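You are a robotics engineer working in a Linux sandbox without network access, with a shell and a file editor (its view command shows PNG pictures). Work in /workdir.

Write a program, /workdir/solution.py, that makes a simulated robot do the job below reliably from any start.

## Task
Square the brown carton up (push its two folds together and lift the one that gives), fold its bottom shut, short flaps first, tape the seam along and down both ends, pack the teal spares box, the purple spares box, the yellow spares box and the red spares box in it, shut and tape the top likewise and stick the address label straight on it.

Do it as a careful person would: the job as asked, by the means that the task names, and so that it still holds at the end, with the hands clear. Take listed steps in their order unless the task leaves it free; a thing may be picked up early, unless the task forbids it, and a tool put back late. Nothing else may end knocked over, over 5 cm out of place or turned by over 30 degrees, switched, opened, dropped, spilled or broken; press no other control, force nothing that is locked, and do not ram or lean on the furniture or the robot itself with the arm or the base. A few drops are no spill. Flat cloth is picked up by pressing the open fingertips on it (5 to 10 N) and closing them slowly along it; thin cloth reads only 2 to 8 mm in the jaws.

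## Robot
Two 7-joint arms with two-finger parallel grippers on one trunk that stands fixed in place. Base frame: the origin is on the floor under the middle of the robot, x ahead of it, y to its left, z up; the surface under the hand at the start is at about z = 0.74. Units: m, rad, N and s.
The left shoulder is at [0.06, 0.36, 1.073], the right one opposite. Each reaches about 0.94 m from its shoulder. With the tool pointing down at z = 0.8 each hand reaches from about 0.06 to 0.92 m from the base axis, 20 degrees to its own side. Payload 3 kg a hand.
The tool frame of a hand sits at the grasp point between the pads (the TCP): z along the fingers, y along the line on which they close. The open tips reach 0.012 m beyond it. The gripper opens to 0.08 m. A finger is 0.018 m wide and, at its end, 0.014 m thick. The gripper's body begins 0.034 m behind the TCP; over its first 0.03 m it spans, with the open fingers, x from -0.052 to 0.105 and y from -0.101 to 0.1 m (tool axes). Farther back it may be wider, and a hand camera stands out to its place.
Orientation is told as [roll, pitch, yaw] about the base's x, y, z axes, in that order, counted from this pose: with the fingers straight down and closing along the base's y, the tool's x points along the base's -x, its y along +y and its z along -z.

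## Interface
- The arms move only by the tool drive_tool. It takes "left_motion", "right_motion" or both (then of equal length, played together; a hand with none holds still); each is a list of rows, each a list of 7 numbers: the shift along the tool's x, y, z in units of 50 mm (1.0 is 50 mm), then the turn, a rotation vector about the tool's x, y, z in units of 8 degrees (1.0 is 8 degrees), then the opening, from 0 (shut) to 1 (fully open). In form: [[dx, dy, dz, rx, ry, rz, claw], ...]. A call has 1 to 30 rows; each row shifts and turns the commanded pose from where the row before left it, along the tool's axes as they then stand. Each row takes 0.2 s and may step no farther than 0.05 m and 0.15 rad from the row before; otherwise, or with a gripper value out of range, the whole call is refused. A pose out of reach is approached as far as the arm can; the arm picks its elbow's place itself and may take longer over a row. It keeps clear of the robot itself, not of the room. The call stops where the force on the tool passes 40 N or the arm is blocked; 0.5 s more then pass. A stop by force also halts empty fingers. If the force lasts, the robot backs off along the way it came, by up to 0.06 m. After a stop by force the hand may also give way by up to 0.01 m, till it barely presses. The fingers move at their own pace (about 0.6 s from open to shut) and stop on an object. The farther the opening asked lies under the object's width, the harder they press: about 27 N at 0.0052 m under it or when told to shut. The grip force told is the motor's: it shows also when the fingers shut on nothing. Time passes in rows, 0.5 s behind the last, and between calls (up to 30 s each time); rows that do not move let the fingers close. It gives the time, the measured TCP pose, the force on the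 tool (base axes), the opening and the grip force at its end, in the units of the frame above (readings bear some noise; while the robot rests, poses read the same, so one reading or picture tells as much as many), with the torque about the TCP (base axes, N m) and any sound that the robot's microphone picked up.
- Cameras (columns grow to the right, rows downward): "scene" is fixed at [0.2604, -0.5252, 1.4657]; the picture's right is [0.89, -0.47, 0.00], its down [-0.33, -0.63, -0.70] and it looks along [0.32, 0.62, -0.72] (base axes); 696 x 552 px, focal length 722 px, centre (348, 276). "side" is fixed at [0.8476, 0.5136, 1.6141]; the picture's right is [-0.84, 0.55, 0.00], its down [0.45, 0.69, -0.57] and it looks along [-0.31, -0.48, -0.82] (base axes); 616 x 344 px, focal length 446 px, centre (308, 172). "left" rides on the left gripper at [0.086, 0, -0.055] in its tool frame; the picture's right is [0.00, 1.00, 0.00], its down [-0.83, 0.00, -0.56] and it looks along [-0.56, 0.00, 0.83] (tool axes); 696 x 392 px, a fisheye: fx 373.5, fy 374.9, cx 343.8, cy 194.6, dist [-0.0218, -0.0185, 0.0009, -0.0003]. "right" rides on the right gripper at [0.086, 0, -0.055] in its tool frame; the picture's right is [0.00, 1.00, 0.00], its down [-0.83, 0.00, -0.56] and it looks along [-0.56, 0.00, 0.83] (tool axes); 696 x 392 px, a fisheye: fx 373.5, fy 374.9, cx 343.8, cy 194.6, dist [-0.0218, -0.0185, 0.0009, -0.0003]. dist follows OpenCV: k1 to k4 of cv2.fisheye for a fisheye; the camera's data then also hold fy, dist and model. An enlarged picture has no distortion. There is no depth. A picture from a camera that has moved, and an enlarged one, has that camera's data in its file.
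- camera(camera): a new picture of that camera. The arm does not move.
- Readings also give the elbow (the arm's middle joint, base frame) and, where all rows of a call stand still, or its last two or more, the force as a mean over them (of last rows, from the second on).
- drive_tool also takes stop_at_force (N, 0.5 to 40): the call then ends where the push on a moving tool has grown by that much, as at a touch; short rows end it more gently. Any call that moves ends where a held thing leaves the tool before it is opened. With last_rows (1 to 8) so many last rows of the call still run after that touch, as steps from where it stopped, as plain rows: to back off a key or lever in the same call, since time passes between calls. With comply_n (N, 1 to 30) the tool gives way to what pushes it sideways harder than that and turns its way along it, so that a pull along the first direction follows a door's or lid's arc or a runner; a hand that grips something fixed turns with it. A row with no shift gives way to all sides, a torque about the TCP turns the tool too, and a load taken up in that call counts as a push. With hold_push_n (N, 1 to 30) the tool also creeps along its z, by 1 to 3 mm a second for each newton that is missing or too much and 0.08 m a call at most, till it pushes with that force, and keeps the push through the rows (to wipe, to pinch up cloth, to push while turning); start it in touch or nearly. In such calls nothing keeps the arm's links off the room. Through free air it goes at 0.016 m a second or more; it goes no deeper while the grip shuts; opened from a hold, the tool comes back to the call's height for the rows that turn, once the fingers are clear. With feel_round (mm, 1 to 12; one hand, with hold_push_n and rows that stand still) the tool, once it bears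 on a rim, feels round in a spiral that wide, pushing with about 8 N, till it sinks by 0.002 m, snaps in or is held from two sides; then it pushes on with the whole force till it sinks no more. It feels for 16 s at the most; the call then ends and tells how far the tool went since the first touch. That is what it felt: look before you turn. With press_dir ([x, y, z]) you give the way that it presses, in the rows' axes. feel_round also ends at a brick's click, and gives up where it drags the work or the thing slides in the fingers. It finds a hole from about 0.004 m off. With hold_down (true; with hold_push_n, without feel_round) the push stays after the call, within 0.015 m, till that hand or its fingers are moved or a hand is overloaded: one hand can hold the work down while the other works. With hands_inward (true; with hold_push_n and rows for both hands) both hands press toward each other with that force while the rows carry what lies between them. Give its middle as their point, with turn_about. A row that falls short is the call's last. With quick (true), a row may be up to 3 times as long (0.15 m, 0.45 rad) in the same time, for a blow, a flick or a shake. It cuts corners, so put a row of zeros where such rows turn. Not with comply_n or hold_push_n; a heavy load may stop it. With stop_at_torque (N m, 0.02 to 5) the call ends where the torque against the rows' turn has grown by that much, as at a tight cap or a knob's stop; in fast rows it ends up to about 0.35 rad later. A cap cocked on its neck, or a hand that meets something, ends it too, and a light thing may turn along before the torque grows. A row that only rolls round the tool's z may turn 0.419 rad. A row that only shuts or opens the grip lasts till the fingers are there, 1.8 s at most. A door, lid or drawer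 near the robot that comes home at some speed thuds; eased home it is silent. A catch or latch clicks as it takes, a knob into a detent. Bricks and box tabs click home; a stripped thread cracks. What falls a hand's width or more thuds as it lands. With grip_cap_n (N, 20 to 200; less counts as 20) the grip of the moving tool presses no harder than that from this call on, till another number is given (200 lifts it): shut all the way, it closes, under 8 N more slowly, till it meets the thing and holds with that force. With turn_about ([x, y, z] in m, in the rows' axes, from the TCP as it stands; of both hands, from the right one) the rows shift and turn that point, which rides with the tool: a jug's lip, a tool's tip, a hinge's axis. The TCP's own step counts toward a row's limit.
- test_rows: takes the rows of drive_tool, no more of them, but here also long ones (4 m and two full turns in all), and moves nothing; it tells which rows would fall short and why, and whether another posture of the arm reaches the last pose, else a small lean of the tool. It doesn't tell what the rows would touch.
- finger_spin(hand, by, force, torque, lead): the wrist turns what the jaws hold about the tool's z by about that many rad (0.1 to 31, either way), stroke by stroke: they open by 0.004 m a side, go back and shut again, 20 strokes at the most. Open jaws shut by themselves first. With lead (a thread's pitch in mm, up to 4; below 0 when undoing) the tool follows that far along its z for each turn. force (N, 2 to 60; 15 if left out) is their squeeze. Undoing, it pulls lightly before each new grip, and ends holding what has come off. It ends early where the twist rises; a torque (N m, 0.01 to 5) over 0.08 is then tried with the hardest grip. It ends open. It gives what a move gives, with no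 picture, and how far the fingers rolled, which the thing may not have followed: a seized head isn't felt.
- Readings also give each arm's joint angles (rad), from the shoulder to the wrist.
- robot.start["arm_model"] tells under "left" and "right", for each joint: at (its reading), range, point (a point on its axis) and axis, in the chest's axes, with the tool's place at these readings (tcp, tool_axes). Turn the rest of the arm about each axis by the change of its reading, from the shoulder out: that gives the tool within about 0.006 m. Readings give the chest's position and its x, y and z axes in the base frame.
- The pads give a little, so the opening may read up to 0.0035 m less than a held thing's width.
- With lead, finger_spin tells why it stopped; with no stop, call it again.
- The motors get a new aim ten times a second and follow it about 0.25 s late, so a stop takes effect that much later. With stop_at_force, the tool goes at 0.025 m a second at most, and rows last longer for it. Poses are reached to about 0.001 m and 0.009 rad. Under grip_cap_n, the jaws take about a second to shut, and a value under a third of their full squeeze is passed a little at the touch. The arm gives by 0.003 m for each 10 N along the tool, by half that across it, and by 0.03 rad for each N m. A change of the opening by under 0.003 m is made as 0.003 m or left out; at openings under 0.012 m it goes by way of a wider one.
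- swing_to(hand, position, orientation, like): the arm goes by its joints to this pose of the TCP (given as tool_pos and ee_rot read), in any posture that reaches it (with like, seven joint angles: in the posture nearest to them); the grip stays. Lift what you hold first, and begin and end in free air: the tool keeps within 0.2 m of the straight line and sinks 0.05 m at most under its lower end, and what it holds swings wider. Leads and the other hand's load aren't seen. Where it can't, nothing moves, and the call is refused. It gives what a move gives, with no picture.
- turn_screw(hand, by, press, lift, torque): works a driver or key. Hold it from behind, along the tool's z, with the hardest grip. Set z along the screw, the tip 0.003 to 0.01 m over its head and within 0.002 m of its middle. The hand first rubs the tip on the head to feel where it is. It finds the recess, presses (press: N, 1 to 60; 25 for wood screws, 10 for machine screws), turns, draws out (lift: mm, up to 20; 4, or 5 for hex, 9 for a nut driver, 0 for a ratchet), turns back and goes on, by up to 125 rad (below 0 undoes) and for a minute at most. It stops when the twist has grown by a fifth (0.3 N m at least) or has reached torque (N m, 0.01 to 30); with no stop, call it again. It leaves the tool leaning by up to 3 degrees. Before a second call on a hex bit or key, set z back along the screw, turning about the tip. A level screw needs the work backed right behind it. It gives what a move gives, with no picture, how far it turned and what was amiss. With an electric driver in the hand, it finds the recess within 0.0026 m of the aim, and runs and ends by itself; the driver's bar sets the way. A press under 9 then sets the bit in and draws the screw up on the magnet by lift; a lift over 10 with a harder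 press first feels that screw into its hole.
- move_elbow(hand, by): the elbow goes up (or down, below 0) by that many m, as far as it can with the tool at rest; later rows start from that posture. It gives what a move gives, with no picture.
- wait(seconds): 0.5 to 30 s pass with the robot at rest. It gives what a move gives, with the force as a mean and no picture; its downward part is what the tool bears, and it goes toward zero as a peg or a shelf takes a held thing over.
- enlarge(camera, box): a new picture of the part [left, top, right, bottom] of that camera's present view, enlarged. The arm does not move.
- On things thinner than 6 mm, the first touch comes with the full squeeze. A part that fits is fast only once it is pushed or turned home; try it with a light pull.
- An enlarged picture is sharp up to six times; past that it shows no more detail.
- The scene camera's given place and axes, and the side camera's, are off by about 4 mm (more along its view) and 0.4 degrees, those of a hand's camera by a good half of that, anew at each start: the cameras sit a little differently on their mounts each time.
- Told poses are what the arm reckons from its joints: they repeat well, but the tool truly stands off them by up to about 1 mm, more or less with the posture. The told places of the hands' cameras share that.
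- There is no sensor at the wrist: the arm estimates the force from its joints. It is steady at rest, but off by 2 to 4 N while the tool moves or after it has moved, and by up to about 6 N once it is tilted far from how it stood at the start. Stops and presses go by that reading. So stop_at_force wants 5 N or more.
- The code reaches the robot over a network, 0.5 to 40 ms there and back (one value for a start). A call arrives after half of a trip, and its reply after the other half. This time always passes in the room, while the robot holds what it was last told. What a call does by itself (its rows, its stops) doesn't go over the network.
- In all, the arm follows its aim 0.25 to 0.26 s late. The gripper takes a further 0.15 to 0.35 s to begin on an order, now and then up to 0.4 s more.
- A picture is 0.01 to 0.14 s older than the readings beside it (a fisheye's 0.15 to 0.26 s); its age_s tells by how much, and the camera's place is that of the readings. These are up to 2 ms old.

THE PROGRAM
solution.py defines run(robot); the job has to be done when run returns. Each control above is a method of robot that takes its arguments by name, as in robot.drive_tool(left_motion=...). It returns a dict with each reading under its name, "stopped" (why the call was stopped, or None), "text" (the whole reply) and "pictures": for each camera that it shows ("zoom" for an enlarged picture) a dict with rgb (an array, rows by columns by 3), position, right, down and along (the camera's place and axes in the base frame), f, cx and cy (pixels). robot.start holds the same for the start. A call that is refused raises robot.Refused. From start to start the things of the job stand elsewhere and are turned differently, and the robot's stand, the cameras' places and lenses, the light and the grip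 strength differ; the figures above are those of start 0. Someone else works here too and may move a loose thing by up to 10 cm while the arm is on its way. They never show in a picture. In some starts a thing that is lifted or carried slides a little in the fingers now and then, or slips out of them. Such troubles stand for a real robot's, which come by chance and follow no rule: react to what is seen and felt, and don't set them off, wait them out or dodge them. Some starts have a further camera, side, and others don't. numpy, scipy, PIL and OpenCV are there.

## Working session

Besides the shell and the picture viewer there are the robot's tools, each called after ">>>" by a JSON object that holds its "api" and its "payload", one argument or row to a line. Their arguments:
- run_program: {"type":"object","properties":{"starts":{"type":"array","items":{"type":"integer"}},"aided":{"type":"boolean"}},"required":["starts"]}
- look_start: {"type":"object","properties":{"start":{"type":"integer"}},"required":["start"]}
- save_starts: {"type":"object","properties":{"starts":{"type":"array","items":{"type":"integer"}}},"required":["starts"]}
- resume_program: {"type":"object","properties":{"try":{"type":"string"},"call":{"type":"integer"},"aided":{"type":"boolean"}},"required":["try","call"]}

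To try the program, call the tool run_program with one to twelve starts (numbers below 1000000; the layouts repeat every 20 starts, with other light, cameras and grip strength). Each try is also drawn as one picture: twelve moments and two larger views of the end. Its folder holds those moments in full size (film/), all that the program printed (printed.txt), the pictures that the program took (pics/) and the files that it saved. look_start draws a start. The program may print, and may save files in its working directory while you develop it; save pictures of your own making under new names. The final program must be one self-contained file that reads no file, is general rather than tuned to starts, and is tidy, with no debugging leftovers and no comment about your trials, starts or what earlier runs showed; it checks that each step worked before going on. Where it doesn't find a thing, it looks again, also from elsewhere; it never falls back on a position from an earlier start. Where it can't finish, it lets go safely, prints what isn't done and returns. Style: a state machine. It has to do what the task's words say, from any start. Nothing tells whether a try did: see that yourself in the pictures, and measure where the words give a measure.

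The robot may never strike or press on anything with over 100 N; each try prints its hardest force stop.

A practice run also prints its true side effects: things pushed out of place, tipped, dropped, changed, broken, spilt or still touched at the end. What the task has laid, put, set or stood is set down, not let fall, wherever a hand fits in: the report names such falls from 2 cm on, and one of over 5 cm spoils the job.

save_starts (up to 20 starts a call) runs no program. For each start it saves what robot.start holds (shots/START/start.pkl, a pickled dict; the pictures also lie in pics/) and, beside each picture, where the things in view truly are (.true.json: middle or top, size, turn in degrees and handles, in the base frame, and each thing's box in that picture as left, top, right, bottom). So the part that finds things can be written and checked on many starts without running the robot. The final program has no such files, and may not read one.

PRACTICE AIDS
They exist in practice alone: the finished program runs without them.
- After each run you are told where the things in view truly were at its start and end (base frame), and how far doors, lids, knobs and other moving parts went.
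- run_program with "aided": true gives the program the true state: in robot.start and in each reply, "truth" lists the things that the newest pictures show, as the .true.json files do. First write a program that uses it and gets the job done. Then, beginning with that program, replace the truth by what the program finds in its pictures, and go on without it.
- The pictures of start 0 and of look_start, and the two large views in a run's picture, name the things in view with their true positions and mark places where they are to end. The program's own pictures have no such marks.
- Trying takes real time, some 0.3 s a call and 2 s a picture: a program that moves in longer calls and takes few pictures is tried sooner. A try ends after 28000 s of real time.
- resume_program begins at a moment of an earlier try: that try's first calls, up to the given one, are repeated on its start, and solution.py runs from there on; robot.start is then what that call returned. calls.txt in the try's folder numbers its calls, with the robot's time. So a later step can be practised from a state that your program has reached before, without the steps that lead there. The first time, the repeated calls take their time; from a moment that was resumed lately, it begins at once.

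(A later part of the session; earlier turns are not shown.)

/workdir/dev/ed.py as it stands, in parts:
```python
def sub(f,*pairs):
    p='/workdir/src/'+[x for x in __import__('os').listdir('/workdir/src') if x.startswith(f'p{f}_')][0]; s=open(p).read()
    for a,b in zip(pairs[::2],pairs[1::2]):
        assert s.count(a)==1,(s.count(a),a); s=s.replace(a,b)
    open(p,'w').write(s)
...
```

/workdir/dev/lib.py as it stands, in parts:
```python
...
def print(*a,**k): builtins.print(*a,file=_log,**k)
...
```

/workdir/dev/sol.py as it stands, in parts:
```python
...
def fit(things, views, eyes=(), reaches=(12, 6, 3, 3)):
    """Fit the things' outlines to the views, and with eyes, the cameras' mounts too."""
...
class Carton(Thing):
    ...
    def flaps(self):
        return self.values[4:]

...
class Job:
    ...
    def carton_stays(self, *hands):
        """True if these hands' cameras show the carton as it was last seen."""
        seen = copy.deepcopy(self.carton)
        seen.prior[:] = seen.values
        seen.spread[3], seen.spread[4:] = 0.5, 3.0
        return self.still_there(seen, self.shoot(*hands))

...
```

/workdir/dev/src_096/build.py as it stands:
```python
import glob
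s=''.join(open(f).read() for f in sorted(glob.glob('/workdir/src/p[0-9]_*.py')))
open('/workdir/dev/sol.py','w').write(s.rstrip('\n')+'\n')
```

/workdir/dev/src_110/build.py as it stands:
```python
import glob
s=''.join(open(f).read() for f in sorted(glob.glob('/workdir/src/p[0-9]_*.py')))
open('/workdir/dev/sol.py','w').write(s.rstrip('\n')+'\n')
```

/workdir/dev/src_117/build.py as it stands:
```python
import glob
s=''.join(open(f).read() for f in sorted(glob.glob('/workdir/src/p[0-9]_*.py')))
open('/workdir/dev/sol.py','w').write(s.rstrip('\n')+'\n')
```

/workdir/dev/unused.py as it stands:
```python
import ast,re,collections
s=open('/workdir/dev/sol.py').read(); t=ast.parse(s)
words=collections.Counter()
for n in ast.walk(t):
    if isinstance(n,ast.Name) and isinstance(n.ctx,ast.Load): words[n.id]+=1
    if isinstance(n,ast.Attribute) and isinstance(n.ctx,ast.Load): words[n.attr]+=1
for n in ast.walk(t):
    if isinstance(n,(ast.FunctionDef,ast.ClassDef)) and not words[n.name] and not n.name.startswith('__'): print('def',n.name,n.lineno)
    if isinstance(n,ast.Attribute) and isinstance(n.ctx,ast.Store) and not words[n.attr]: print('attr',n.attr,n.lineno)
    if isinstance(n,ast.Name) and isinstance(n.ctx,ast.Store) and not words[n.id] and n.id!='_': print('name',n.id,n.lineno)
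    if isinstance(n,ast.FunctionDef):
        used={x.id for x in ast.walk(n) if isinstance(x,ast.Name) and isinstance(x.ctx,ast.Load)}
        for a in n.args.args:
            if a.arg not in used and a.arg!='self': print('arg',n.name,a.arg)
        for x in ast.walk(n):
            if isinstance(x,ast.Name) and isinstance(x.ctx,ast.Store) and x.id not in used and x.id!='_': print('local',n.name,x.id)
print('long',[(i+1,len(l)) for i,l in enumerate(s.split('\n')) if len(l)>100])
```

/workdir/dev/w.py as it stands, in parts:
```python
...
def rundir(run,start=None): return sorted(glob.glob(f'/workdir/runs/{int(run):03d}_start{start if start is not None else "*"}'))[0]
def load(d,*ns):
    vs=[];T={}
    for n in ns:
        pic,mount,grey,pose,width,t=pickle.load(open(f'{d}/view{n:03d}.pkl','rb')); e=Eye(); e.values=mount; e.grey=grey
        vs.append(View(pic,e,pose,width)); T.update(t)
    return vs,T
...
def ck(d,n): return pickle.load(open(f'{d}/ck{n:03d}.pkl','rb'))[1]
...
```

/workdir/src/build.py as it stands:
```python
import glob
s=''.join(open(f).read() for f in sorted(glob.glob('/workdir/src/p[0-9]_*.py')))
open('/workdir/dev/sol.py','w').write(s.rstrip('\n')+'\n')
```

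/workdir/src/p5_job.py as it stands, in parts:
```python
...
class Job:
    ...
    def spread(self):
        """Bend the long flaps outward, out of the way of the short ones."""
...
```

```bash
cd /workdir/dev; cat w.py; cat > x2.py <<'E'
from w import *
import copy
d=rundir(123,75)
for n,c0 in ((266,245),(410,389),(446,425),(519,498),(555,534)):
    (v,),T=load(d,n); c=ck(d,389)['carton']
    for fl in (None,90):
        c.values[:]=c.prior[:]=[0.529,-0.089,28,2,88,88,84,83]
        if fl: c.values[4:]=c.prior[4:]=fl
        b=c.values.copy()
        c.spread[3],c.spread[4:]=.5,3; fit([c],[v],reaches=(12,6,6)); print(n,fl,np.round((c.values-b)*[1e3,1e3,1,1,1,1,1,1],1),round(c.support,2))
E
python3 x2.py
```

```text
"""offline helpers: load saved views of a run"""
import sys,pickle,glob,time; sys.path.insert(0,'/workdir/dev')
from sol import *
np.set_printoptions(precision=4,suppress=True,linewidth=200)
def rundir(run,start=None): return sorted(glob.glob(f'/workdir/runs/{int(run):03d}_start{start if start is not None else "*"}'))[0]
def load(d,*ns):
    vs=[];T={}
    for n in ns:
        pic,mount,grey,pose,width,t=pickle.load(open(f'{d}/view{n:03d}.pkl','rb')); e=Eye(); e.values=mount; e.grey=grey
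        vs.append(View(pic,e,pose,width)); T.update(t)
    return vs,T
def draw(v,things,k=1.5,flip=True):
    im=cv2.resize(v.picture['rgb'][...,::-1],None,fx=k,fy=k,interpolation=cv2.INTER_CUBIC); im[cv2.resize(v.open,im.shape[1::-1])<.5]//=2
    for t in things:
        for j in range(len(t.parts())):
            o=Outline(t,j,v,3)
            for a in getattr(o,'missing',[]): cv2.circle(im,tuple(np.round((a+.5)*k-.5).astype(int)),1,(255,0,255),-1)
            if len(o.edge):
                for a,e in zip(o.pixels(),o.errors()): cv2.circle(im,tuple(np.round((a+.5)*k-.5).astype(int)),1,(0,255,0) if abs(e)<1 else (0,0,255) if e>0 else (255,0,0),-1)
    return im[::-1,::-1].copy() if flip and v.picture['down'][2]>0 else im
def save(ims,cols=2,name='m'):
    while len(ims)%cols: ims.append(ims[0]*0)
    cv2.imwrite(f'/workdir/v/{name}.png',np.vstack([np.hstack(ims[i:i+cols]) for i in range(0,len(ims),cols)]))
def ck(d,n): return pickle.load(open(f'{d}/ck{n:03d}.pkl','rb'))[1]
_oi=Outline.__init__
def draw2(v,things,k=2,box=None):
    im=cv2.resize(v.picture['rgb'][...,::-1],None,fx=k,fy=k,interpolation=cv2.INTER_CUBIC); im[cv2.resize(v.open,im.shape[1::-1])<.5]//=2
    for t in things:
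        for c,f in t.parts():
            m=cv2.resize(v.cover(t.frame.to_base(f)),im.shape[1::-1],interpolation=cv2.INTER_LINEAR)>.5
            cs,_=cv2.findContours(m.astype(np.uint8),cv2.RETR_LIST,cv2.CHAIN_APPROX_NONE)
            for q in cs:
                for p in q[::4,0]: im[p[1],p[0]]=(0,255,0)
    if box is not None:
        c=(v.project(box[0])*k).astype(int); h=box[1]; im=cv2.copyMakeBorder(im,h,h,h,h,0)[c[1]:c[1]+2*h,c[0]:c[0]+2*h]
    return im[::-1,::-1].copy() if v.picture['down'][2]>0 else im
266 None [-7.2 -4.7 -0.8  0.1  0.   0.  -2.  -0.1] 0.89
266 90 [ 2.6  0.3 -0.8  0.4  0.   0.   1.4  1.8] 0.93
410 None [-8.3 -5.8 -0.9  0.1  0.   0.  -2.1 -0. ] 0.9
410 90 [ 2.3 -0.3 -0.9  0.2  0.   0.   1.   2. ] 0.92
446 None [-6.5 -4.4 -0.8  0.1  0.   0.  -2.1 -0.2] 0.89
446 90 [ 2.9  0.4 -0.9  0.5  0.   0.   1.3  1.4] 0.92
519 None [-8.  -4.1 -0.2  0.1  0.   0.  -1.4  0.4] 0.87
519 90 [-0.   0.1 -0.2  0.1  0.   0.  -2.7 -2.2] 0.92
555 None [-6.4 -3.7 -0.2  0.1  0.   0.  -1.4  0.7] 0.89
555 90 [ 3.4  1.5 -0.2  0.2  0.   0.  -0.9 -1.1] 0.94
```

```bash
cd /workdir/dev; cat > x2.py <<'E'
from w import *
import copy,re
for d in sorted(glob.glob('/workdir/runs/116_*')):
    L=open(d+'/log.txt').read().split('\n')
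    for i,l in enumerate(L):
        m=re.match(r'\[(\d+)\|\d+s\] stick_label',l)
        if m:
            n=[int(x.split()[0]) for x in L[i+1:i+6] if 'Carton' in x][:1]
            if not n: continue
            (v,),T=load(d,n[0]); out=''
            for fl in (None,90):
                c=ck(d,int(m[1]))['carton']; f0=c.flaps.copy()
                if fl: c.flaps[c.flaps>75]=90
                c.prior[:]=c.values; b=c.values.copy()
                c.spread[3],c.spread[4:]=.5,3; fit([c],[v],reaches=(12,6,6)); out+=f"  {np.round((c.values-b)[:3]*[1e3,1e3,1],1)} {c.support:.2f}"
            print(d[-2:],f0.round(),out)
E
python3 x2.py
```

```text
70 [88. 88. 83. 82.]   [-0.5  0.7 -0.2] 0.97  [ 0.1  1.1 -0.2] 0.97
71 [88. 88. 82. 82.]   [-0.2 -0.5 -0. ] 0.99  [ 0.5 -0.   0.1] 0.99
72 [88. 88. 82. 82.]   [-0.9  0.   0.2] 1.00  [-0.1  0.4  0.3] 1.00
73 [88. 88. 83. 82.]   [-1.  -0.5  0. ] 0.99  [-0.3 -0.  -0. ] 0.98
74 [88. 88. 82. 82.]   [-1.2  0.5 -0. ] 0.98  [-0.6  0.9 -0.1] 0.98
75 [88. 88. 83. 82.]   [-0.8 -1.3 -0. ] 0.97  [-0.2 -0.8 -0. ] 0.99
76 [88. 88. 84. 83.]   [ 0.1 -0.  -0.1] 0.98  [ 0.6  0.4 -0.2] 0.98
77 [88. 88. 82. 82.]   [-0.  -0.2  0.1] 1.00  [0.5 0.2 0. ] 0.98
78 [88. 88. 81. 82.]   [-0.6  0.2  0. ] 0.97  [0.1 0.6 0.1] 0.96
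79 [88. 88. 83. 82.]   [-1.2 -0.8  0. ] 0.97  [-0.6 -0.3  0. ] 0.96
```

```bash
cd /workdir/dev; python3 - <<'E'
from ed import *
sub(5,'''        seen = copy.deepcopy(self.carton)
        seen.prior[:] = seen.values
''','''        seen = copy.deepcopy(self.carton)
        seen.flaps[seen.flaps > 75] = 90        # nearly level flaps count as shut
        seen.prior[:] = seen.values
''')
E
cd ..; python3 src/build.py; python3 dev/unused.py; python3 -m pyflakes dev/sol.py; cp dev/sol.py solution.py; diff dev/good_117.py solution.py
```

```text
long []
1566a1567
>         seen.flaps[seen.flaps > 75] = 90        # nearly level flaps count as shut
2005c2006
<         for x in wall + r - np.arange(0.005, 0.016, 0.002):
---
>         for x in wall + r - np.arange(0.005, 0.024, 0.003):
2008,2010c2009,2012
<         x -= 0.004
<         self.roll(top, (x, -TAPE_LEG, 5))
<         if not self.roll(top, (x, 0.004, 5)):
---
>         # Weak jaws give way, and keep the roller pressed on only while the hand moves in.
>         give = np.interp(arms.reading['right_gripper_force'], (22, 32), (0.012, 0.0))
>         lower, upper = x - 0.004, x - 0.004 - give
>         if not self.roll(top, (lower, -TAPE_LEG, 5), (upper, 0.004, 5)):
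2012c2014,2015
<         self.roll(top, (x, r + 0.003, 5), (wall - 0.012, r + 0.003, 5), step=0.004)
---
>         x = min(upper, wall - 0.012)
>         self.roll(top, (upper, r + 0.003, 5), (x, r + 0.003, 5), step=0.004)
2014c2017
<         self.roll(top, (wall - 0.014, r - 0.005, 5), step=0.004)
---
>         self.roll(top, (x - 0.002, r - 0.005, 5), step=0.004)
2017c2020
<         self.roll(top, (wall - 0.018, r - 0.005, 5), (0.07, r - 0.005, 5))
---
>         self.roll(top, (x - 0.006, r - 0.005, 5), (0.07, r - 0.005, 5))
python3.13: No module named pyflakes
```

>>> {"api": "run_program", "payload": {
  "starts": [86,75,90,91,92,93,94,95,96,97,98,99]
}}

```text
start 86: the program ran to its end; ended at 1150 s after 540 calls; force stops 0; side effects: none; picture: runs/124_start86/film.png
truly, at the start (base frame, m): brown carton middle [0.48, -0.072, 0.742], turned -82.0 degrees; teal spares box middle [0.64, 0.364, 0.76], turned -93.0 degrees; brown carton inside top [0.436, -0.078, 0.823], turned -82.0 degrees; purple spares box middle [0.578, 0.242, 0.761], turned -102.0 degrees; yellow spares box middle [0.463, 0.169, 0.756], turned 165.0 degrees; red spares box middle [0.465, 0.268, 0.752], turned 159.0 degrees; address label middle [0.759, 0.119, 0.815], turned -130.0 degrees; brown carton back top flap middle [0.593, -0.218, 0.751], turned to 0.0 degrees (shut 90.0, open 0.0); brown carton right top flap middle [0.593, -0.248, 0.745], turned to -0.0 degrees (shut 90.0, open 0.0); brown carton front top flap middle [0.571, -0.059, 0.742], turned to 0.0 degrees (shut 90.0, open 0.0); brown carton left top flap middle [0.563, -0.03, 0.748], turned to 0.0 degrees (shut 90.0, open 0.0); brown carton back wall middle [0.502, -0.23, 0.751], turned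 to 178.0 degrees (shut 90.0, open 0.0); brown carton right wall middle [0.506, -0.26, 0.745], turned to 2.0 degrees (shut 90.0, open 0.0); brown carton left wall middle [0.476, -0.042, 0.748], turned to 2.0 degrees (shut 90.0, open 0.0); brown carton back bottom flap middle [0.412, -0.243, 0.751], turned to 0.0 degrees (shut 90.0, open 0.0); brown carton right bottom flap middle [0.42, -0.272, 0.745], turned to -0.0 degrees (shut 90.0, open 0.0)
truly, at the end (base frame, m): brown carton middle [0.489, -0.022, 0.792], turned 28.0 degrees; teal spares box middle [0.548, -0.126, 0.763], turned -152.0 degrees; brown carton inside top [0.527, -0.094, 0.748], turned 28.0 degrees; purple spares box middle [0.511, -0.057, 0.764], turned 28.0 degrees; yellow spares box middle [0.546, -0.122, 0.799], turned -151.0 degrees; address label middle [0.52, -0.056, 0.845], turned -62.0 degrees; brown carton back top flap middle [0.551, -0.128, 0.843], turned to 90.1 degrees (shut 90.0, open 0.0); brown carton left top flap middle [0.466, -0.126, 0.838], turned to 91.0 degrees (shut 90.0, open 0.0); brown carton back wall middle [0.57, -0.164, 0.792], turned to 91.7 degrees (shut 90.0, open 0.0); brown carton front top flap middle [0.508, -0.058, 0.843], turned to 90.3 degrees (shut 90.0, open 0.0); brown carton left wall middle [0.431, -0.146, 0.792], turned to 88.3 degrees (shut 90.0, open 0.0); brown carton right top flap middle [0.593, -0.061, 0.837], turned to 93.7 degrees (shut 90.0, open 0.0); brown carton back bottom flap middle [0.551, -0.128, 0.742], turned to 90.0 degrees (shut 90.0, open 0.0); brown carton left bottom flap middle [0.466, -0.126, 0.749], turned to 94.6 degrees (shut 90.0, open 0.0); red tape gun middle [0.697, -0.463, 0.769], turned 6.0 degrees; brown carton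 right wall middle [0.628, -0.041, 0.792], turned to 88.3 degrees (shut 90.0, open 0.0)
truly, parts that move: brown carton back top flap turns from 90 (shut) to 0 (open) degrees: 0 at the start, -36.9 to 90.4 on the way, 90.1 at the end; brown carton right top flap turns from 90 (shut) to 0 (open) degrees: -0 at the start, -0 to 153.9 on the way, 93.7 at the end; brown carton front top flap turns from 90 (shut) to 0 (open) degrees: 0 at the start, -36.1 to 90.4 on the way, 90.3 at the end; brown carton left top flap turns from 90 (shut) to 0 (open) degrees: 0 at the start, 0 to 149.5 on the way, 91 at the end; brown carton back wall turns from 90 (shut) to 0 (open) degrees: 178 at the start, 45 to 178 on the way, 91.7 at the end; brown carton right wall turns from 90 (shut) to 0 (open) degrees: 2 at the start, 2 to 135 on the way, 88.3 at the end; brown carton left wall turns from 90 (shut) to 0 (open) degrees: 2 at the start, 2 to 135 on the way, 88.3 at the end; brown carton back bottom flap turns from 90 (shut) to 0 (open) degrees: 0 at the start, -28.3 to 90.4 on the way, 90 at the end
pack: the left hand did not get hold of the thing

start 75: the program ran to its end; ended at 1288 s after 614 calls; force stops 0; side effects: none; picture: runs/124_start75/film.png
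truly, at the start (base frame, m): brown carton middle [0.628, -0.054, 0.742], turned -79.0 degrees; teal spares box middle [0.542, 0.125, 0.76], turned -9.0 degrees; brown carton inside top [0.584, -0.063, 0.823], turned -79.0 degrees; purple spares box middle [0.576, 0.247, 0.761], turned -177.0 degrees; yellow spares box middle [0.466, 0.272, 0.756], turned 155.0 degrees; red spares box middle [0.587, 0.341, 0.752], turned 156.0 degrees; address label middle [0.669, 0.212, 0.815], turned -83.0 degrees; brown carton back bottom flap middle [0.567, -0.228, 0.751], turned to 0.0 degrees (shut 90.0, open 0.0); brown carton back wall middle [0.657, -0.212, 0.751], turned to 178.0 degrees (shut 90.0, open 0.0); brown carton right bottom flap middle [0.576, -0.257, 0.745], turned to -0.0 degrees (shut 90.0, open 0.0); label feeder middle [0.695, 0.215, 0.777], turned -83.0 degrees; brown carton front bottom flap middle [0.538, -0.071, 0.742], turned to 0.0 degrees (shut 90.0, open 0.0); brown carton back top flap middle [0.747, -0.195, 0.751], turned to 0.0 degrees (shut 90.0, open 0.0); red tape gun middle [0.617, -0.388, 0.769], turned -2.0 degrees; brown carton left bottom flap middle [0.536, -0.041, 0.748], turned to 0.0 degrees (shut 90.0, open 0.0); brown carton right top flap middle [0.748, -0.225, 0.745], turned to -0.0 degrees (shut 90.0, open 0.0)
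truly, at the end (base frame, m): brown carton middle [0.492, -0.02, 0.792], turned 29.0 degrees; teal spares box middle [0.551, -0.124, 0.763], turned 29.0 degrees; brown carton inside top [0.531, -0.092, 0.748], turned 29.0 degrees; purple spares box middle [0.514, -0.057, 0.764], turned -151.0 degrees; yellow spares box middle [0.549, -0.121, 0.799], turned 119.0 degrees; red spares box middle [0.514, -0.055, 0.798], turned 30.0 degrees; address label middle [0.519, -0.053, 0.845], turned -61.0 degrees; brown carton back top flap middle [0.554, -0.127, 0.843], turned to 90.0 degrees (shut 90.0, open 0.0); brown carton left top flap middle [0.47, -0.125, 0.837], turned to 92.8 degrees (shut 90.0, open 0.0); brown carton back wall middle [0.574, -0.162, 0.792], turned to 91.4 degrees (shut 90.0, open 0.0); red tape gun middle [0.619, -0.387, 0.769], turned -1.0 degrees; brown carton front top flap middle [0.512, -0.056, 0.843], turned to 90.4 degrees (shut 90.0, open 0.0); brown carton left wall middle [0.435, -0.145, 0.792], turned to 88.6 degrees (shut 90.0, open 0.0); brown carton right top flap middle [0.596, -0.058, 0.838], turned to 91.6 degrees (shut 90.0, open 0.0); label feeder middle [0.695, 0.216, 0.777], turned -83.0 degrees; brown carton back bottom flap middle [0.554, -0.127, 0.742], turned to 90.0 degrees (shut 90.0, open 0.0)
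truly, parts that move: brown carton back bottom flap turns from 90 (shut) to 0 (open) degrees: 0 at the start, -28 to 90.5 on the way, 90 at the end; brown carton back wall turns from 90 (shut) to 0 (open) degrees: 178 at the start, 45 to 178 on the way, 91.4 at the end; brown carton right bottom flap turns from 90 (shut) to 0 (open) degrees: -0 at the start, -0 to 152.4 on the way, 89.7 at the end; brown carton front bottom flap turns from 90 (shut) to 0 (open) degrees: 0 at the start, -27.3 to 90.5 on the way, 90 at the end; brown carton back top flap turns from 90 (shut) to 0 (open) degrees: 0 at the start, -36.9 to 90.4 on the way, 90 at the end; brown carton left bottom flap turns from 90 (shut) to 0 (open) degrees: 0 at the start, 0 to 158.3 on the way, 93 at the end; brown carton right top flap turns from 90 (shut) to 0 (open) degrees: -0 at the start, -0 to 150.6 on the way, 91.6 at the end; brown carton left wall turns from 90 (shut) to 0 (open) degrees: 2 at the start, 2 to 135 on the way, 88.6 at the end
pack: the left hand did not get hold of the thing

start 90: the program ran to its end; ended at 1166 s after 545 calls; force stops 0; side effects: none; picture: runs/124_start90/film.png
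truly, at the start (base frame, m): brown carton middle [0.564, -0.034, 0.742], turned -108.0 degrees; teal spares box middle [0.46, 0.34, 0.76], turned -155.0 degrees; brown carton inside top [0.522, -0.021, 0.823], turned -108.0 degrees; purple spares box middle [0.535, 0.157, 0.761], turned -70.0 degrees; yellow spares box middle [0.52, 0.247, 0.756], turned 74.0 degrees; red spares box middle [0.627, 0.211, 0.752], turned 35.0 degrees; address label middle [0.762, 0.143, 0.815], turned -92.0 degrees; brown carton back bottom flap middle [0.429, -0.159, 0.751], turned to 0.0 degrees (shut 90.0, open 0.0); brown carton front bottom flap middle [0.477, -0.006, 0.742], turned to 0.0 degrees (shut 90.0, open 0.0); brown carton left bottom flap middle [0.49, 0.021, 0.748], turned to 0.0 degrees (shut 90.0, open 0.0); brown carton right bottom flap middle [0.423, -0.189, 0.745], turned to -0.0 degrees (shut 90.0, open 0.0); brown carton back wall middle [0.516, -0.187, 0.751], turned to 178.0 degrees (shut 90.0, open 0.0); brown carton left wall middle [0.574, -0.005, 0.748], turned to 2.0 degrees (shut 90.0, open 0.0); brown carton right wall middle [0.507, -0.215, 0.745], turned to 2.0 degrees (shut 90.0, open 0.0); label feeder middle [0.788, 0.142, 0.777], turned -92.0 degrees; brown carton back top flap middle [0.603, -0.214, 0.751], turned to 0.0 degrees (shut 90.0, open 0.0)
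truly, at the end (base frame, m): brown carton middle [0.492, -0.019, 0.792], turned 29.0 degrees; teal spares box middle [0.552, -0.122, 0.763], turned -150.0 degrees; brown carton inside top [0.532, -0.091, 0.748], turned 29.0 degrees; purple spares box middle [0.515, -0.055, 0.764], turned 30.0 degrees; yellow spares box middle [0.551, -0.119, 0.799], turned 30.0 degrees; red spares box middle [0.514, -0.052, 0.798], turned -150.0 degrees; address label middle [0.515, -0.057, 0.845], turned -60.0 degrees; brown carton back top flap middle [0.557, -0.124, 0.843], turned to 90.0 degrees (shut 90.0, open 0.0); brown carton left top flap middle [0.472, -0.123, 0.838], turned to 91.6 degrees (shut 90.0, open 0.0); brown carton back wall middle [0.577, -0.159, 0.792], turned to 92.2 degrees (shut 90.0, open 0.0); brown carton left wall middle [0.437, -0.144, 0.792], turned to 87.8 degrees (shut 90.0, open 0.0); brown carton front top flap middle [0.512, -0.055, 0.843], turned to 90.3 degrees (shut 90.0, open 0.0); brown carton right top flap middle [0.597, -0.055, 0.839], turned to 90.4 degrees (shut 90.0, open 0.0); red tape gun middle [0.632, -0.469, 0.769], turned -2.0 degrees; brown carton left bottom flap middle [0.471, -0.123, 0.749], turned to 94.3 degrees (shut 90.0, open 0.0); brown carton back bottom flap middle [0.557, -0.124, 0.742], turned to 90.0 degrees (shut 90.0, open 0.0)
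truly, parts that move: brown carton back bottom flap turns from 90 (shut) to 0 (open) degrees: 0 at the start, -27.5 to 90.4 on the way, 90 at the end; brown carton front bottom flap turns from 90 (shut) to 0 (open) degrees: 0 at the start, -26.7 to 90.4 on the way, 90 at the end; brown carton left bottom flap turns from 90 (shut) to 0 (open) degrees: 0 at the start, 0 to 160.9 on the way, 94.3 at the end; brown carton right bottom flap turns from 90 (shut) to 0 (open) degrees: -0 at the start, -0 to 146.2 on the way, 89.7 at the end; brown carton back wall turns from 90 (shut) to 0 (open) degrees: 178 at the start, 45 to 178 on the way, 92.2 at the end; brown carton left wall turns from 90 (shut) to 0 (open) degrees: 2 at the start, 2 to 135 on the way, 87.8 at the end; brown carton right wall turns from 90 (shut) to 0 (open) degrees: 2 at the start, 2 to 135 on the way, 87.8 at the end; brown carton back top flap turns from 90 (shut) to 0 (open) degrees: 0 at the start, -36 to 90.3 on the way, 90 at the end
pack: the left hand did not get hold of the thing

start 91: the program ran to its end; ended at 1507 s after 694 calls; force stops 1, the hardest at 40 N; side effects: none; picture: runs/124_start91/film.png
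truly, at the start (base frame, m): brown carton middle [0.564, 0.011, 0.742], turned -89.0 degrees; teal spares box middle [0.421, 0.177, 0.76], turned 23.0 degrees; brown carton inside top [0.519, 0.01, 0.823], turned -89.0 degrees; purple spares box middle [0.588, 0.235, 0.761], turned -69.0 degrees; yellow spares box middle [0.425, 0.283, 0.756], turned -21.0 degrees; red spares box middle [0.471, 0.38, 0.752], turned 71.0 degrees; address label middle [0.708, 0.23, 0.815], turned -71.0 degrees; brown carton back wall middle [0.565, -0.149, 0.751], turned to 178.0 degrees (shut 90.0, open 0.0); brown carton back bottom flap middle [0.474, -0.15, 0.751], turned to 0.0 degrees (shut 90.0, open 0.0); brown carton right wall middle [0.566, -0.18, 0.745], turned to 2.0 degrees (shut 90.0, open 0.0); brown carton right bottom flap middle [0.478, -0.18, 0.745], turned to -0.0 degrees (shut 90.0, open 0.0); brown carton back top flap middle [0.657, -0.148, 0.751], turned to 0.0 degrees (shut 90.0, open 0.0); brown carton right top flap middle [0.653, -0.179, 0.745], turned to -0.0 degrees (shut 90.0, open 0.0); brown carton front bottom flap middle [0.473, 0.01, 0.742], turned to 0.0 degrees (shut 90.0, open 0.0); brown carton left wall middle [0.564, 0.041, 0.748], turned to 2.0 degrees (shut 90.0, open 0.0); brown carton left bottom flap middle [0.476, 0.04, 0.748], turned to 0.0 degrees (shut 90.0, open 0.0)
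truly, at the end (base frame, m): brown carton middle [0.491, -0.02, 0.792], turned 28.0 degrees; teal spares box middle [0.548, -0.125, 0.764], turned 29.0 degrees; brown carton inside top [0.529, -0.092, 0.748], turned 28.0 degrees; purple spares box middle [0.512, -0.057, 0.764], turned 28.0 degrees; yellow spares box middle [0.549, -0.122, 0.799], turned -61.0 degrees; red spares box middle [0.511, -0.055, 0.798], turned -152.0 degrees; address label middle [0.518, -0.055, 0.845], turned -61.0 degrees; brown carton back top flap middle [0.551, -0.127, 0.843], turned to 90.1 degrees (shut 90.0, open 0.0); brown carton left top flap middle [0.467, -0.125, 0.839], turned to 90.8 degrees (shut 90.0, open 0.0); brown carton back wall middle [0.57, -0.163, 0.792], turned to 91.1 degrees (shut 90.0, open 0.0); red tape gun middle [0.624, -0.42, 0.769], turned 11.0 degrees; brown carton front top flap middle [0.51, -0.056, 0.843], turned to 90.3 degrees (shut 90.0, open 0.0); brown carton left wall middle [0.432, -0.144, 0.792], turned to 88.9 degrees (shut 90.0, open 0.0); brown carton right top flap middle [0.594, -0.059, 0.835], turned to 95.8 degrees (shut 90.0, open 0.0); label feeder middle [0.733, 0.239, 0.777], turned -71.0 degrees; brown carton back bottom flap middle [0.551, -0.127, 0.742], turned to 90.0 degrees (shut 90.0, open 0.0)
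truly, parts that move: brown carton back wall turns from 90 (shut) to 0 (open) degrees: 178 at the start, 45 to 178 on the way, 91.1 at the end; brown carton back bottom flap turns from 90 (shut) to 0 (open) degrees: 0 at the start, -28 to 90.5 on the way, 90 at the end; brown carton right wall turns from 90 (shut) to 0 (open) degrees: 2 at the start, 2 to 135 on the way, 88.9 at the end; brown carton right bottom flap turns from 90 (shut) to 0 (open) degrees: -0 at the start, -0 to 145.5 on the way, 89.7 at the end; brown carton back top flap turns from 90 (shut) to 0 (open) degrees: 0 at the start, -36.6 to 90.5 on the way, 90.1 at the end; brown carton right top flap turns from 90 (shut) to 0 (open) degrees: -0 at the start, -0 to 157.2 on the way, 95.8 at the end; brown carton front bottom flap turns from 90 (shut) to 0 (open) degrees: 0 at the start, -27.7 to 90.6 on the way, 90 at the end; brown carton left wall turns from 90 (shut) to 0 (open) degrees: 2 at the start, 2 to 135 on the way, 88.9 at the end
tape: stopped in row 23 (right hand): the held thing left the tool; the commanded pose is now the measured one
pack: the fingers met something on the way down
tape: the tape gun has slid in the fingers
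right_gun: stopped in row 6 (right hand): the held thing left the tool; the commanded pose is now the measured one
letting go: stopped in row 6 (right hand): the force on the tool passed its limit at 40 N (the readings are from after the stop); the commanded pose is now the measured one

start 92: the program ran to its end; ended at 826 s after 402 calls; force stops 0; side effects: none; picture: runs/124_start92/film.png
truly, at the start (base frame, m): brown carton middle [0.523, -0.035, 0.742], turned -90.0 degrees; teal spares box middle [0.401, 0.171, 0.76], turned 20.0 degrees; brown carton inside top [0.478, -0.035, 0.823], turned -90.0 degrees; purple spares box middle [0.551, 0.214, 0.761], turned 110.0 degrees; yellow spares box middle [0.401, 0.345, 0.756], turned -150.0 degrees; red spares box middle [0.631, 0.319, 0.752], turned 86.0 degrees; address label middle [0.68, 0.215, 0.815], turned -90.0 degrees; brown carton back wall middle [0.523, -0.195, 0.751], turned to 178.0 degrees (shut 90.0, open 0.0); brown carton back bottom flap middle [0.432, -0.195, 0.751], turned to 0.0 degrees (shut 90.0, open 0.0); brown carton left wall middle [0.523, -0.005, 0.748], turned to 2.0 degrees (shut 90.0, open 0.0); brown carton right wall middle [0.523, -0.225, 0.745], turned to 2.0 degrees (shut 90.0, open 0.0); brown carton back top flap middle [0.614, -0.195, 0.751], turned to 0.0 degrees (shut 90.0, open 0.0); brown carton front bottom flap middle [0.432, -0.035, 0.742], turned to 0.0 degrees (shut 90.0, open 0.0); brown carton left bottom flap middle [0.436, -0.005, 0.748], turned to 0.0 degrees (shut 90.0, open 0.0); brown carton right bottom flap middle [0.436, -0.225, 0.745], turned to -0.0 degrees (shut 90.0, open 0.0); brown carton front top flap middle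 [0.614, -0.035, 0.742], turned to 0.0 degrees (shut 90.0, open 0.0)
truly, at the end (base frame, m): brown carton middle [0.499, -0.017, 0.871], turned -151.0 degrees; teal spares box middle [0.401, 0.171, 0.76], turned 20.0 degrees; brown carton inside top [0.538, -0.088, 0.916], turned -151.0 degrees; purple spares box middle [0.551, 0.214, 0.761], turned 110.0 degrees; yellow spares box middle [0.401, 0.345, 0.756], turned -150.0 degrees; red spares box middle [0.597, 0.321, 0.752], turned 86.0 degrees; address label middle [0.68, 0.215, 0.815], turned -90.0 degrees; brown carton back bottom flap middle [0.559, -0.133, 0.947], turned to 52.7 degrees (shut 90.0, open 0.0); brown carton right bottom flap middle [0.475, -0.124, 0.915], turned to 95.0 degrees (shut 90.0, open 0.0); brown carton back wall middle [0.575, -0.162, 0.871], turned to 91.2 degrees (shut 90.0, open 0.0); brown carton right wall middle [0.439, -0.143, 0.871], turned to 88.8 degrees (shut 90.0, open 0.0); brown carton front bottom flap middle [0.515, -0.045, 0.947], turned to 52.7 degrees (shut 90.0, open 0.0); brown carton left bottom flap middle [0.599, -0.054, 0.919], turned to 88.2 degrees (shut 90.0, open 0.0); brown carton back top flap middle [0.575, -0.161, 0.78], turned to 1.2 degrees (shut 90.0, open 0.0); brown carton right top flap middle [0.439, -0.143, 0.784], turned to 0.0 degrees (shut 90.0, open 0.0); brown carton left wall middle [0.635, -0.035, 0.871], turned to 88.8 degrees (shut 90.0, open 0.0)
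truly, parts that move: brown carton back wall turns from 90 (shut) to 0 (open) degrees: 178 at the start, 45 to 178 on the way, 91.2 at the end; brown carton back bottom flap turns from 90 (shut) to 0 (open) degrees: 0 at the start, -27.2 to 90.2 on the way, 52.7 at the end; brown carton left wall turns from 90 (shut) to 0 (open) degrees: 2 at the start, 2 to 135 on the way, 88.8 at the end; brown carton right wall turns from 90 (shut) to 0 (open) degrees: 2 at the start, 2 to 135 on the way, 88.8 at the end; brown carton back top flap turns from 90 (shut) to 0 (open) degrees: 0 at the start, -0.1 to 1.5 on the way, 1.2 at the end; brown carton front bottom flap turns from 90 (shut) to 0 (open) degrees: 0 at the start, -27.3 to 90.3 on the way, 52.7 at the end; brown carton left bottom flap turns from 90 (shut) to 0 (open) degrees: 0 at the start, 0 to 141.6 on the way, 88.2 at the end; brown carton right bottom flap turns from 90 (shut) to 0 (open) degrees: -0 at the start, -0 to 155.9 on the way, 95 at the end
tape: stopped in row 7 (right hand): the held thing left the tool; the commanded pose is now the measured one
right_gun: the tape gun is not to be seen
right_gun: the tape gun is not to be seen
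right_gun: the tape gun is not to be seen
right_gun: the tape gun is not to be seen
right_gun: the tape gun is not to be seen
right_gun: the tape gun is not to be seen
right_gun: the tape gun is not to be seen
right_gun: the tape gun is not to be seen
right_gun: the tape gun is not to be seen
right_gun: the tape gun is not to be seen
right_gun: the tape gun is not to be seen
right_gun: the tape gun is not to be seen
tape: the tape gun does not lie ready
tape: the tape gun does not lie ready
tape: the tape gun does not lie ready
tape: the tape gun does not lie ready
tape: the tape gun does not lie ready
tape: the tape gun does not lie ready
tape: the tape gun does not lie ready
Not done: tape its bottom, pack the boxes, fold its top shut, tape its top, stick the label on, put the tape gun back

start 93: the program ran to its end; ended at 1124 s after 519 calls; force stops 0; side effects: none; picture: runs/124_start93/film.png
truly, at the start (base frame, m): brown carton middle [0.599, 0.002, 0.742], turned -101.0 degrees; teal spares box middle [0.412, 0.175, 0.76], turned 93.0 degrees; brown carton inside top [0.555, 0.01, 0.823], turned -101.0 degrees; purple spares box middle [0.44, 0.251, 0.761], turned -81.0 degrees; yellow spares box middle [0.5, 0.331, 0.756], turned -92.0 degrees; red spares box middle [0.58, 0.325, 0.752], turned -149.0 degrees; address label middle [0.68, 0.215, 0.815], turned -90.0 degrees; brown carton back bottom flap middle [0.479, -0.139, 0.751], turned to 0.0 degrees (shut 90.0, open 0.0); brown carton right bottom flap middle [0.478, -0.169, 0.745], turned to -0.0 degrees (shut 90.0, open 0.0); brown carton front bottom flap middle [0.509, 0.019, 0.742], turned to 0.0 degrees (shut 90.0, open 0.0); label feeder middle [0.706,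 0.215, 0.777], turned -90.0 degrees; brown carton left bottom flap middle [0.518, 0.047, 0.748], turned to 0.0 degrees (shut 90.0, open 0.0); brown carton back wall middle [0.569, -0.156, 0.751], turned to 178.0 degrees (shut 90.0, open 0.0); brown carton right wall middle [0.563, -0.185, 0.745], turned to 2.0 degrees (shut 90.0, open 0.0); brown carton left wall middle [0.604, 0.031, 0.748], turned to 2.0 degrees (shut 90.0, open 0.0); brown carton back top flap middle [0.659, -0.173, 0.751], turned to 0.0 degrees (shut 90.0, open 0.0)
truly, at the end (base frame, m): brown carton middle [0.49, -0.02, 0.792], turned 28.0 degrees; teal spares box middle [0.549, -0.126, 0.764], turned 29.0 degrees; brown carton inside top [0.529, -0.092, 0.748], turned 28.0 degrees; purple spares box middle [0.513, -0.06, 0.764], turned 28.0 degrees; yellow spares box middle [0.549, -0.123, 0.8], turned -151.0 degrees; red spares box middle [0.51, -0.054, 0.798], turned 29.0 degrees; address label middle [0.521, -0.051, 0.845], turned -61.0 degrees; brown carton back top flap middle [0.553, -0.126, 0.843], turned to 90.0 degrees (shut 90.0, open 0.0); brown carton left top flap middle [0.468, -0.123, 0.837], turned to 92.9 degrees (shut 90.0, open 0.0); brown carton back wall middle [0.572, -0.162, 0.792], turned to 91.8 degrees (shut 90.0, open 0.0); red tape gun middle [0.552, -0.441, 0.769], turned 11.0 degrees; brown carton front top flap middle [0.51, -0.056, 0.843], turned to 90.3 degrees (shut 90.0, open 0.0); brown carton left wall middle [0.433, -0.144, 0.792], turned to 88.2 degrees (shut 90.0, open 0.0); brown carton right top flap middle [0.594, -0.058, 0.838], turned to 92.0 degrees (shut 90.0, open 0.0); label feeder middle [0.706, 0.215, 0.777], turned -90.0 degrees; brown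 carton back bottom flap middle [0.553, -0.126, 0.742], turned to 90.0 degrees (shut 90.0, open 0.0)
truly, parts that move: brown carton back bottom flap turns from 90 (shut) to 0 (open) degrees: 0 at the start, -27.7 to 90.4 on the way, 90 at the end; brown carton right bottom flap turns from 90 (shut) to 0 (open) degrees: -0 at the start, -0 to 145.3 on the way, 89.7 at the end; brown carton front bottom flap turns from 90 (shut) to 0 (open) degrees: 0 at the start, -27.5 to 90.4 on the way, 90 at the end; brown carton left bottom flap turns from 90 (shut) to 0 (open) degrees: 0 at the start, 0 to 155.2 on the way, 90.9 at the end; brown carton back wall turns from 90 (shut) to 0 (open) degrees: 178 at the start, 45 to 178 on the way, 91.8 at the end; brown carton right wall turns from 90 (shut) to 0 (open) degrees: 2 at the start, 2 to 135 on the way, 88.2 at the end; brown carton left wall turns from 90 (shut) to 0 (open) degrees: 2 at the start, 2 to 135 on the way, 88.2 at the end; brown carton back top flap turns from 90 (shut) to 0 (open) degrees: 0 at the start, -36 to 90.4 on the way, 90 at the end

start 94: the program ran to its end; ended at 1328 s after 623 calls; force stops 0; side effects: none; picture: runs/124_start94/film.png
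truly, at the start (base frame, m): brown carton middle [0.584, -0.072, 0.742], turned -94.0 degrees; teal spares box middle [0.647, 0.22, 0.76], turned 70.0 degrees; brown carton inside top [0.539, -0.069, 0.823], turned -94.0 degrees; purple spares box middle [0.491, 0.34, 0.761], turned 167.0 degrees; yellow spares box middle [0.599, 0.09, 0.756], turned -180.0 degrees; red spares box middle [0.522, 0.228, 0.752], turned -98.0 degrees; address label middle [0.779, 0.226, 0.815], turned -120.0 degrees; brown carton back top flap middle [0.663, -0.238, 0.751], turned to 0.0 degrees (shut 90.0, open 0.0); brown carton back wall middle [0.572, -0.231, 0.751], turned to 178.0 degrees (shut 90.0, open 0.0); brown carton front top flap middle [0.675, -0.079, 0.742], turned to 0.0 degrees (shut 90.0, open 0.0); brown carton right wall middle [0.569, -0.262, 0.745], turned to 2.0 degrees (shut 90.0, open 0.0); brown carton left top flap middle [0.673, -0.049, 0.748], turned to 0.0 degrees (shut 90.0, open 0.0); carton leaflet middle [0.93, -0.192, 0.873], turned -104.0 degrees; brown carton left wall middle [0.586, -0.042, 0.748], turned to 2.0 degrees (shut 90.0, open 0.0); brown carton back bottom flap middle [0.481, -0.225, 0.751], turned to 0.0 degrees (shut 90.0, open 0.0); label feeder middle [0.801, 0.213, 0.777], turned -120.0 degrees
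truly, at the end (base frame, m): brown carton middle [0.488, -0.021, 0.792], turned 29.0 degrees; teal spares box middle [0.548, -0.124, 0.763], turned 29.0 degrees; brown carton inside top [0.527, -0.092, 0.748], turned 29.0 degrees; yellow spares box middle [0.547, -0.12, 0.799], turned -60.0 degrees; red spares box middle [0.51, -0.054, 0.798], turned 29.0 degrees; address label middle [0.517, -0.054, 0.845], turned -60.0 degrees; brown carton back top flap middle [0.552, -0.126, 0.843], turned to 90.2 degrees (shut 90.0, open 0.0); brown carton left top flap middle [0.466, -0.124, 0.839], turned to 90.0 degrees (shut 90.0, open 0.0); brown carton back wall middle [0.571, -0.161, 0.792], turned to 92.0 degrees (shut 90.0, open 0.0); red tape gun middle [0.6, -0.434, 0.769], turned 31.0 degrees; brown carton front top flap middle [0.507, -0.056, 0.843], turned to 90.3 degrees (shut 90.0, open 0.0); brown carton left wall middle [0.432, -0.145, 0.792], turned to 88.0 degrees (shut 90.0, open 0.0); brown carton right top flap middle [0.593, -0.058, 0.833], turned to 98.7 degrees (shut 90.0, open 0.0); brown carton back bottom flap middle [0.552, -0.126, 0.742], turned to 90.0 degrees (shut 90.0, open 0.0); brown carton left bottom flap middle [0.466, -0.124, 0.746], turned to 91.1 degrees (shut 90.0, open 0.0); brown carton right wall middle [0.627, -0.037, 0.792], turned to 88.0 degrees (shut 90.0, open 0.0)
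truly, parts that move: brown carton back top flap turns from 90 (shut) to 0 (open) degrees: 0 at the start, -36.9 to 90.5 on the way, 90.2 at the end; brown carton back wall turns from 90 (shut) to 0 (open) degrees: 178 at the start, 45 to 178 on the way, 92 at the end; brown carton front top flap turns from 90 (shut) to 0 (open) degrees: 0 at the start, -35.3 to 90.4 on the way, 90.3 at the end; brown carton right wall turns from 90 (shut) to 0 (open) degrees: 2 at the start, 2 to 135 on the way, 88 at the end; brown carton left top flap turns from 90 (shut) to 0 (open) degrees: 0 at the start, 0 to 143 on the way, 90 at the end; brown carton left wall turns from 90 (shut) to 0 (open) degrees: 2 at the start, 2 to 135 on the way, 88 at the end; brown carton back bottom flap turns from 90 (shut) to 0 (open) degrees: 0 at the start, -28.1 to 90.4 on the way, 90 at the end; brown carton right bottom flap turns from 90 (shut) to 0 (open) degrees: -0 at the start, -0 to 149.4 on the way, 89.7 at the end
tape: stopped in row 9 (right hand): the held thing left the tool; the commanded pose is now the measured one

start 95: the program ran to its end; ended at 1416 s after 672 calls; force stops 0; side effects: none; picture: runs/124_start95/film.png
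truly, at the start (base frame, m): brown carton middle [0.628, -0.054, 0.742], turned -79.0 degrees; teal spares box middle [0.542, 0.125, 0.76], turned -9.0 degrees; brown carton inside top [0.584, -0.063, 0.823], turned -79.0 degrees; purple spares box middle [0.576, 0.247, 0.761], turned -177.0 degrees; yellow spares box middle [0.466, 0.272, 0.756], turned 155.0 degrees; red spares box middle [0.587, 0.341, 0.752], turned 156.0 degrees; address label middle [0.669, 0.212, 0.815], turned -83.0 degrees; brown carton back wall middle [0.657, -0.212, 0.751], turned to 178.0 degrees (shut 90.0, open 0.0); brown carton back top flap middle [0.747, -0.195, 0.751], turned to 0.0 degrees (shut 90.0, open 0.0); brown carton left wall middle [0.622, -0.025, 0.748], turned to 2.0 degrees (shut 90.0, open 0.0); brown carton front top flap middle [0.718, -0.038, 0.742], turned to 0.0 degrees (shut 90.0, open 0.0); brown carton left top flap middle [0.708, -0.009, 0.748], turned to 0.0 degrees (shut 90.0, open 0.0); brown carton back bottom flap middle [0.567, -0.228, 0.751], turned to 0.0 degrees (shut 90.0, open 0.0); brown carton right top flap middle [0.748, -0.225, 0.745], turned to -0.0 degrees (shut 90.0, open 0.0); brown carton front bottom flap middle [0.538, -0.071, 0.742], turned to 0.0 degrees (shut 90.0, open 0.0); brown carton left bottom flap middle [0.536, -0.041, 0.748], turned to 0.0 degrees (shut 90.0, open 0.0)
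truly, at the end (base frame, m): brown carton middle [0.487, -0.022, 0.792], turned 28.0 degrees; teal spares box middle [0.546, -0.125, 0.764], turned 28.0 degrees; brown carton inside top [0.526, -0.094, 0.748], turned 28.0 degrees; purple spares box middle [0.51, -0.058, 0.764], turned -151.0 degrees; yellow spares box middle [0.546, -0.124, 0.799], turned 119.0 degrees; red spares box middle [0.509, -0.057, 0.798], turned 29.0 degrees; address label middle [0.52, -0.052, 0.845], turned -61.0 degrees; brown carton back top flap middle [0.55, -0.128, 0.843], turned to 90.2 degrees (shut 90.0, open 0.0); brown carton left top flap middle [0.465, -0.126, 0.839], turned to 90.0 degrees (shut 90.0, open 0.0); brown carton back wall middle [0.569, -0.164, 0.792], turned to 92.0 degrees (shut 90.0, open 0.0); red tape gun middle [0.617, -0.387, 0.769], turned -1.0 degrees; brown carton front top flap middle [0.507, -0.058, 0.843], turned to 90.3 degrees (shut 90.0, open 0.0); brown carton left wall middle [0.43, -0.146, 0.792], turned to 88.0 degrees (shut 90.0, open 0.0); label feeder middle [0.695, 0.215, 0.777], turned -83.0 degrees; brown carton right top flap middle [0.592, -0.06, 0.834], turned to 97.9 degrees (shut 90.0, open 0.0); brown carton back bottom flap middle [0.55, -0.128, 0.742], turned to 90.0 degrees (shut 90.0, open 0.0)
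truly, parts that move: brown carton back wall turns from 90 (shut) to 0 (open) degrees: 178 at the start, 45 to 178 on the way, 92 at the end; brown carton back top flap turns from 90 (shut) to 0 (open) degrees: 0 at the start, -36.4 to 90.5 on the way, 90.2 at the end; brown carton left wall turns from 90 (shut) to 0 (open) degrees: 2 at the start, 2 to 135 on the way, 88 at the end; brown carton front top flap turns from 90 (shut) to 0 (open) degrees: 0 at the start, -35.5 to 90.4 on the way, 90.3 at the end; brown carton left top flap turns from 90 (shut) to 0 (open) degrees: 0 at the start, 0 to 145.1 on the way, 90 at the end; brown carton back bottom flap turns from 90 (shut) to 0 (open) degrees: 0 at the start, -28.4 to 90.4 on the way, 90 at the end; brown carton right top flap turns from 90 (shut) to 0 (open) degrees: -0 at the start, -0 to 160.5 on the way, 97.9 at the end; brown carton front bottom flap turns from 90 (shut) to 0 (open) degrees: 0 at the start, -26.8 to 90.4 on the way, 90 at the end
pack: stopped in row 5 (left hand): the held thing left the tool; the commanded pose is now the measured one
tape: the tape gun has slid in the fingers
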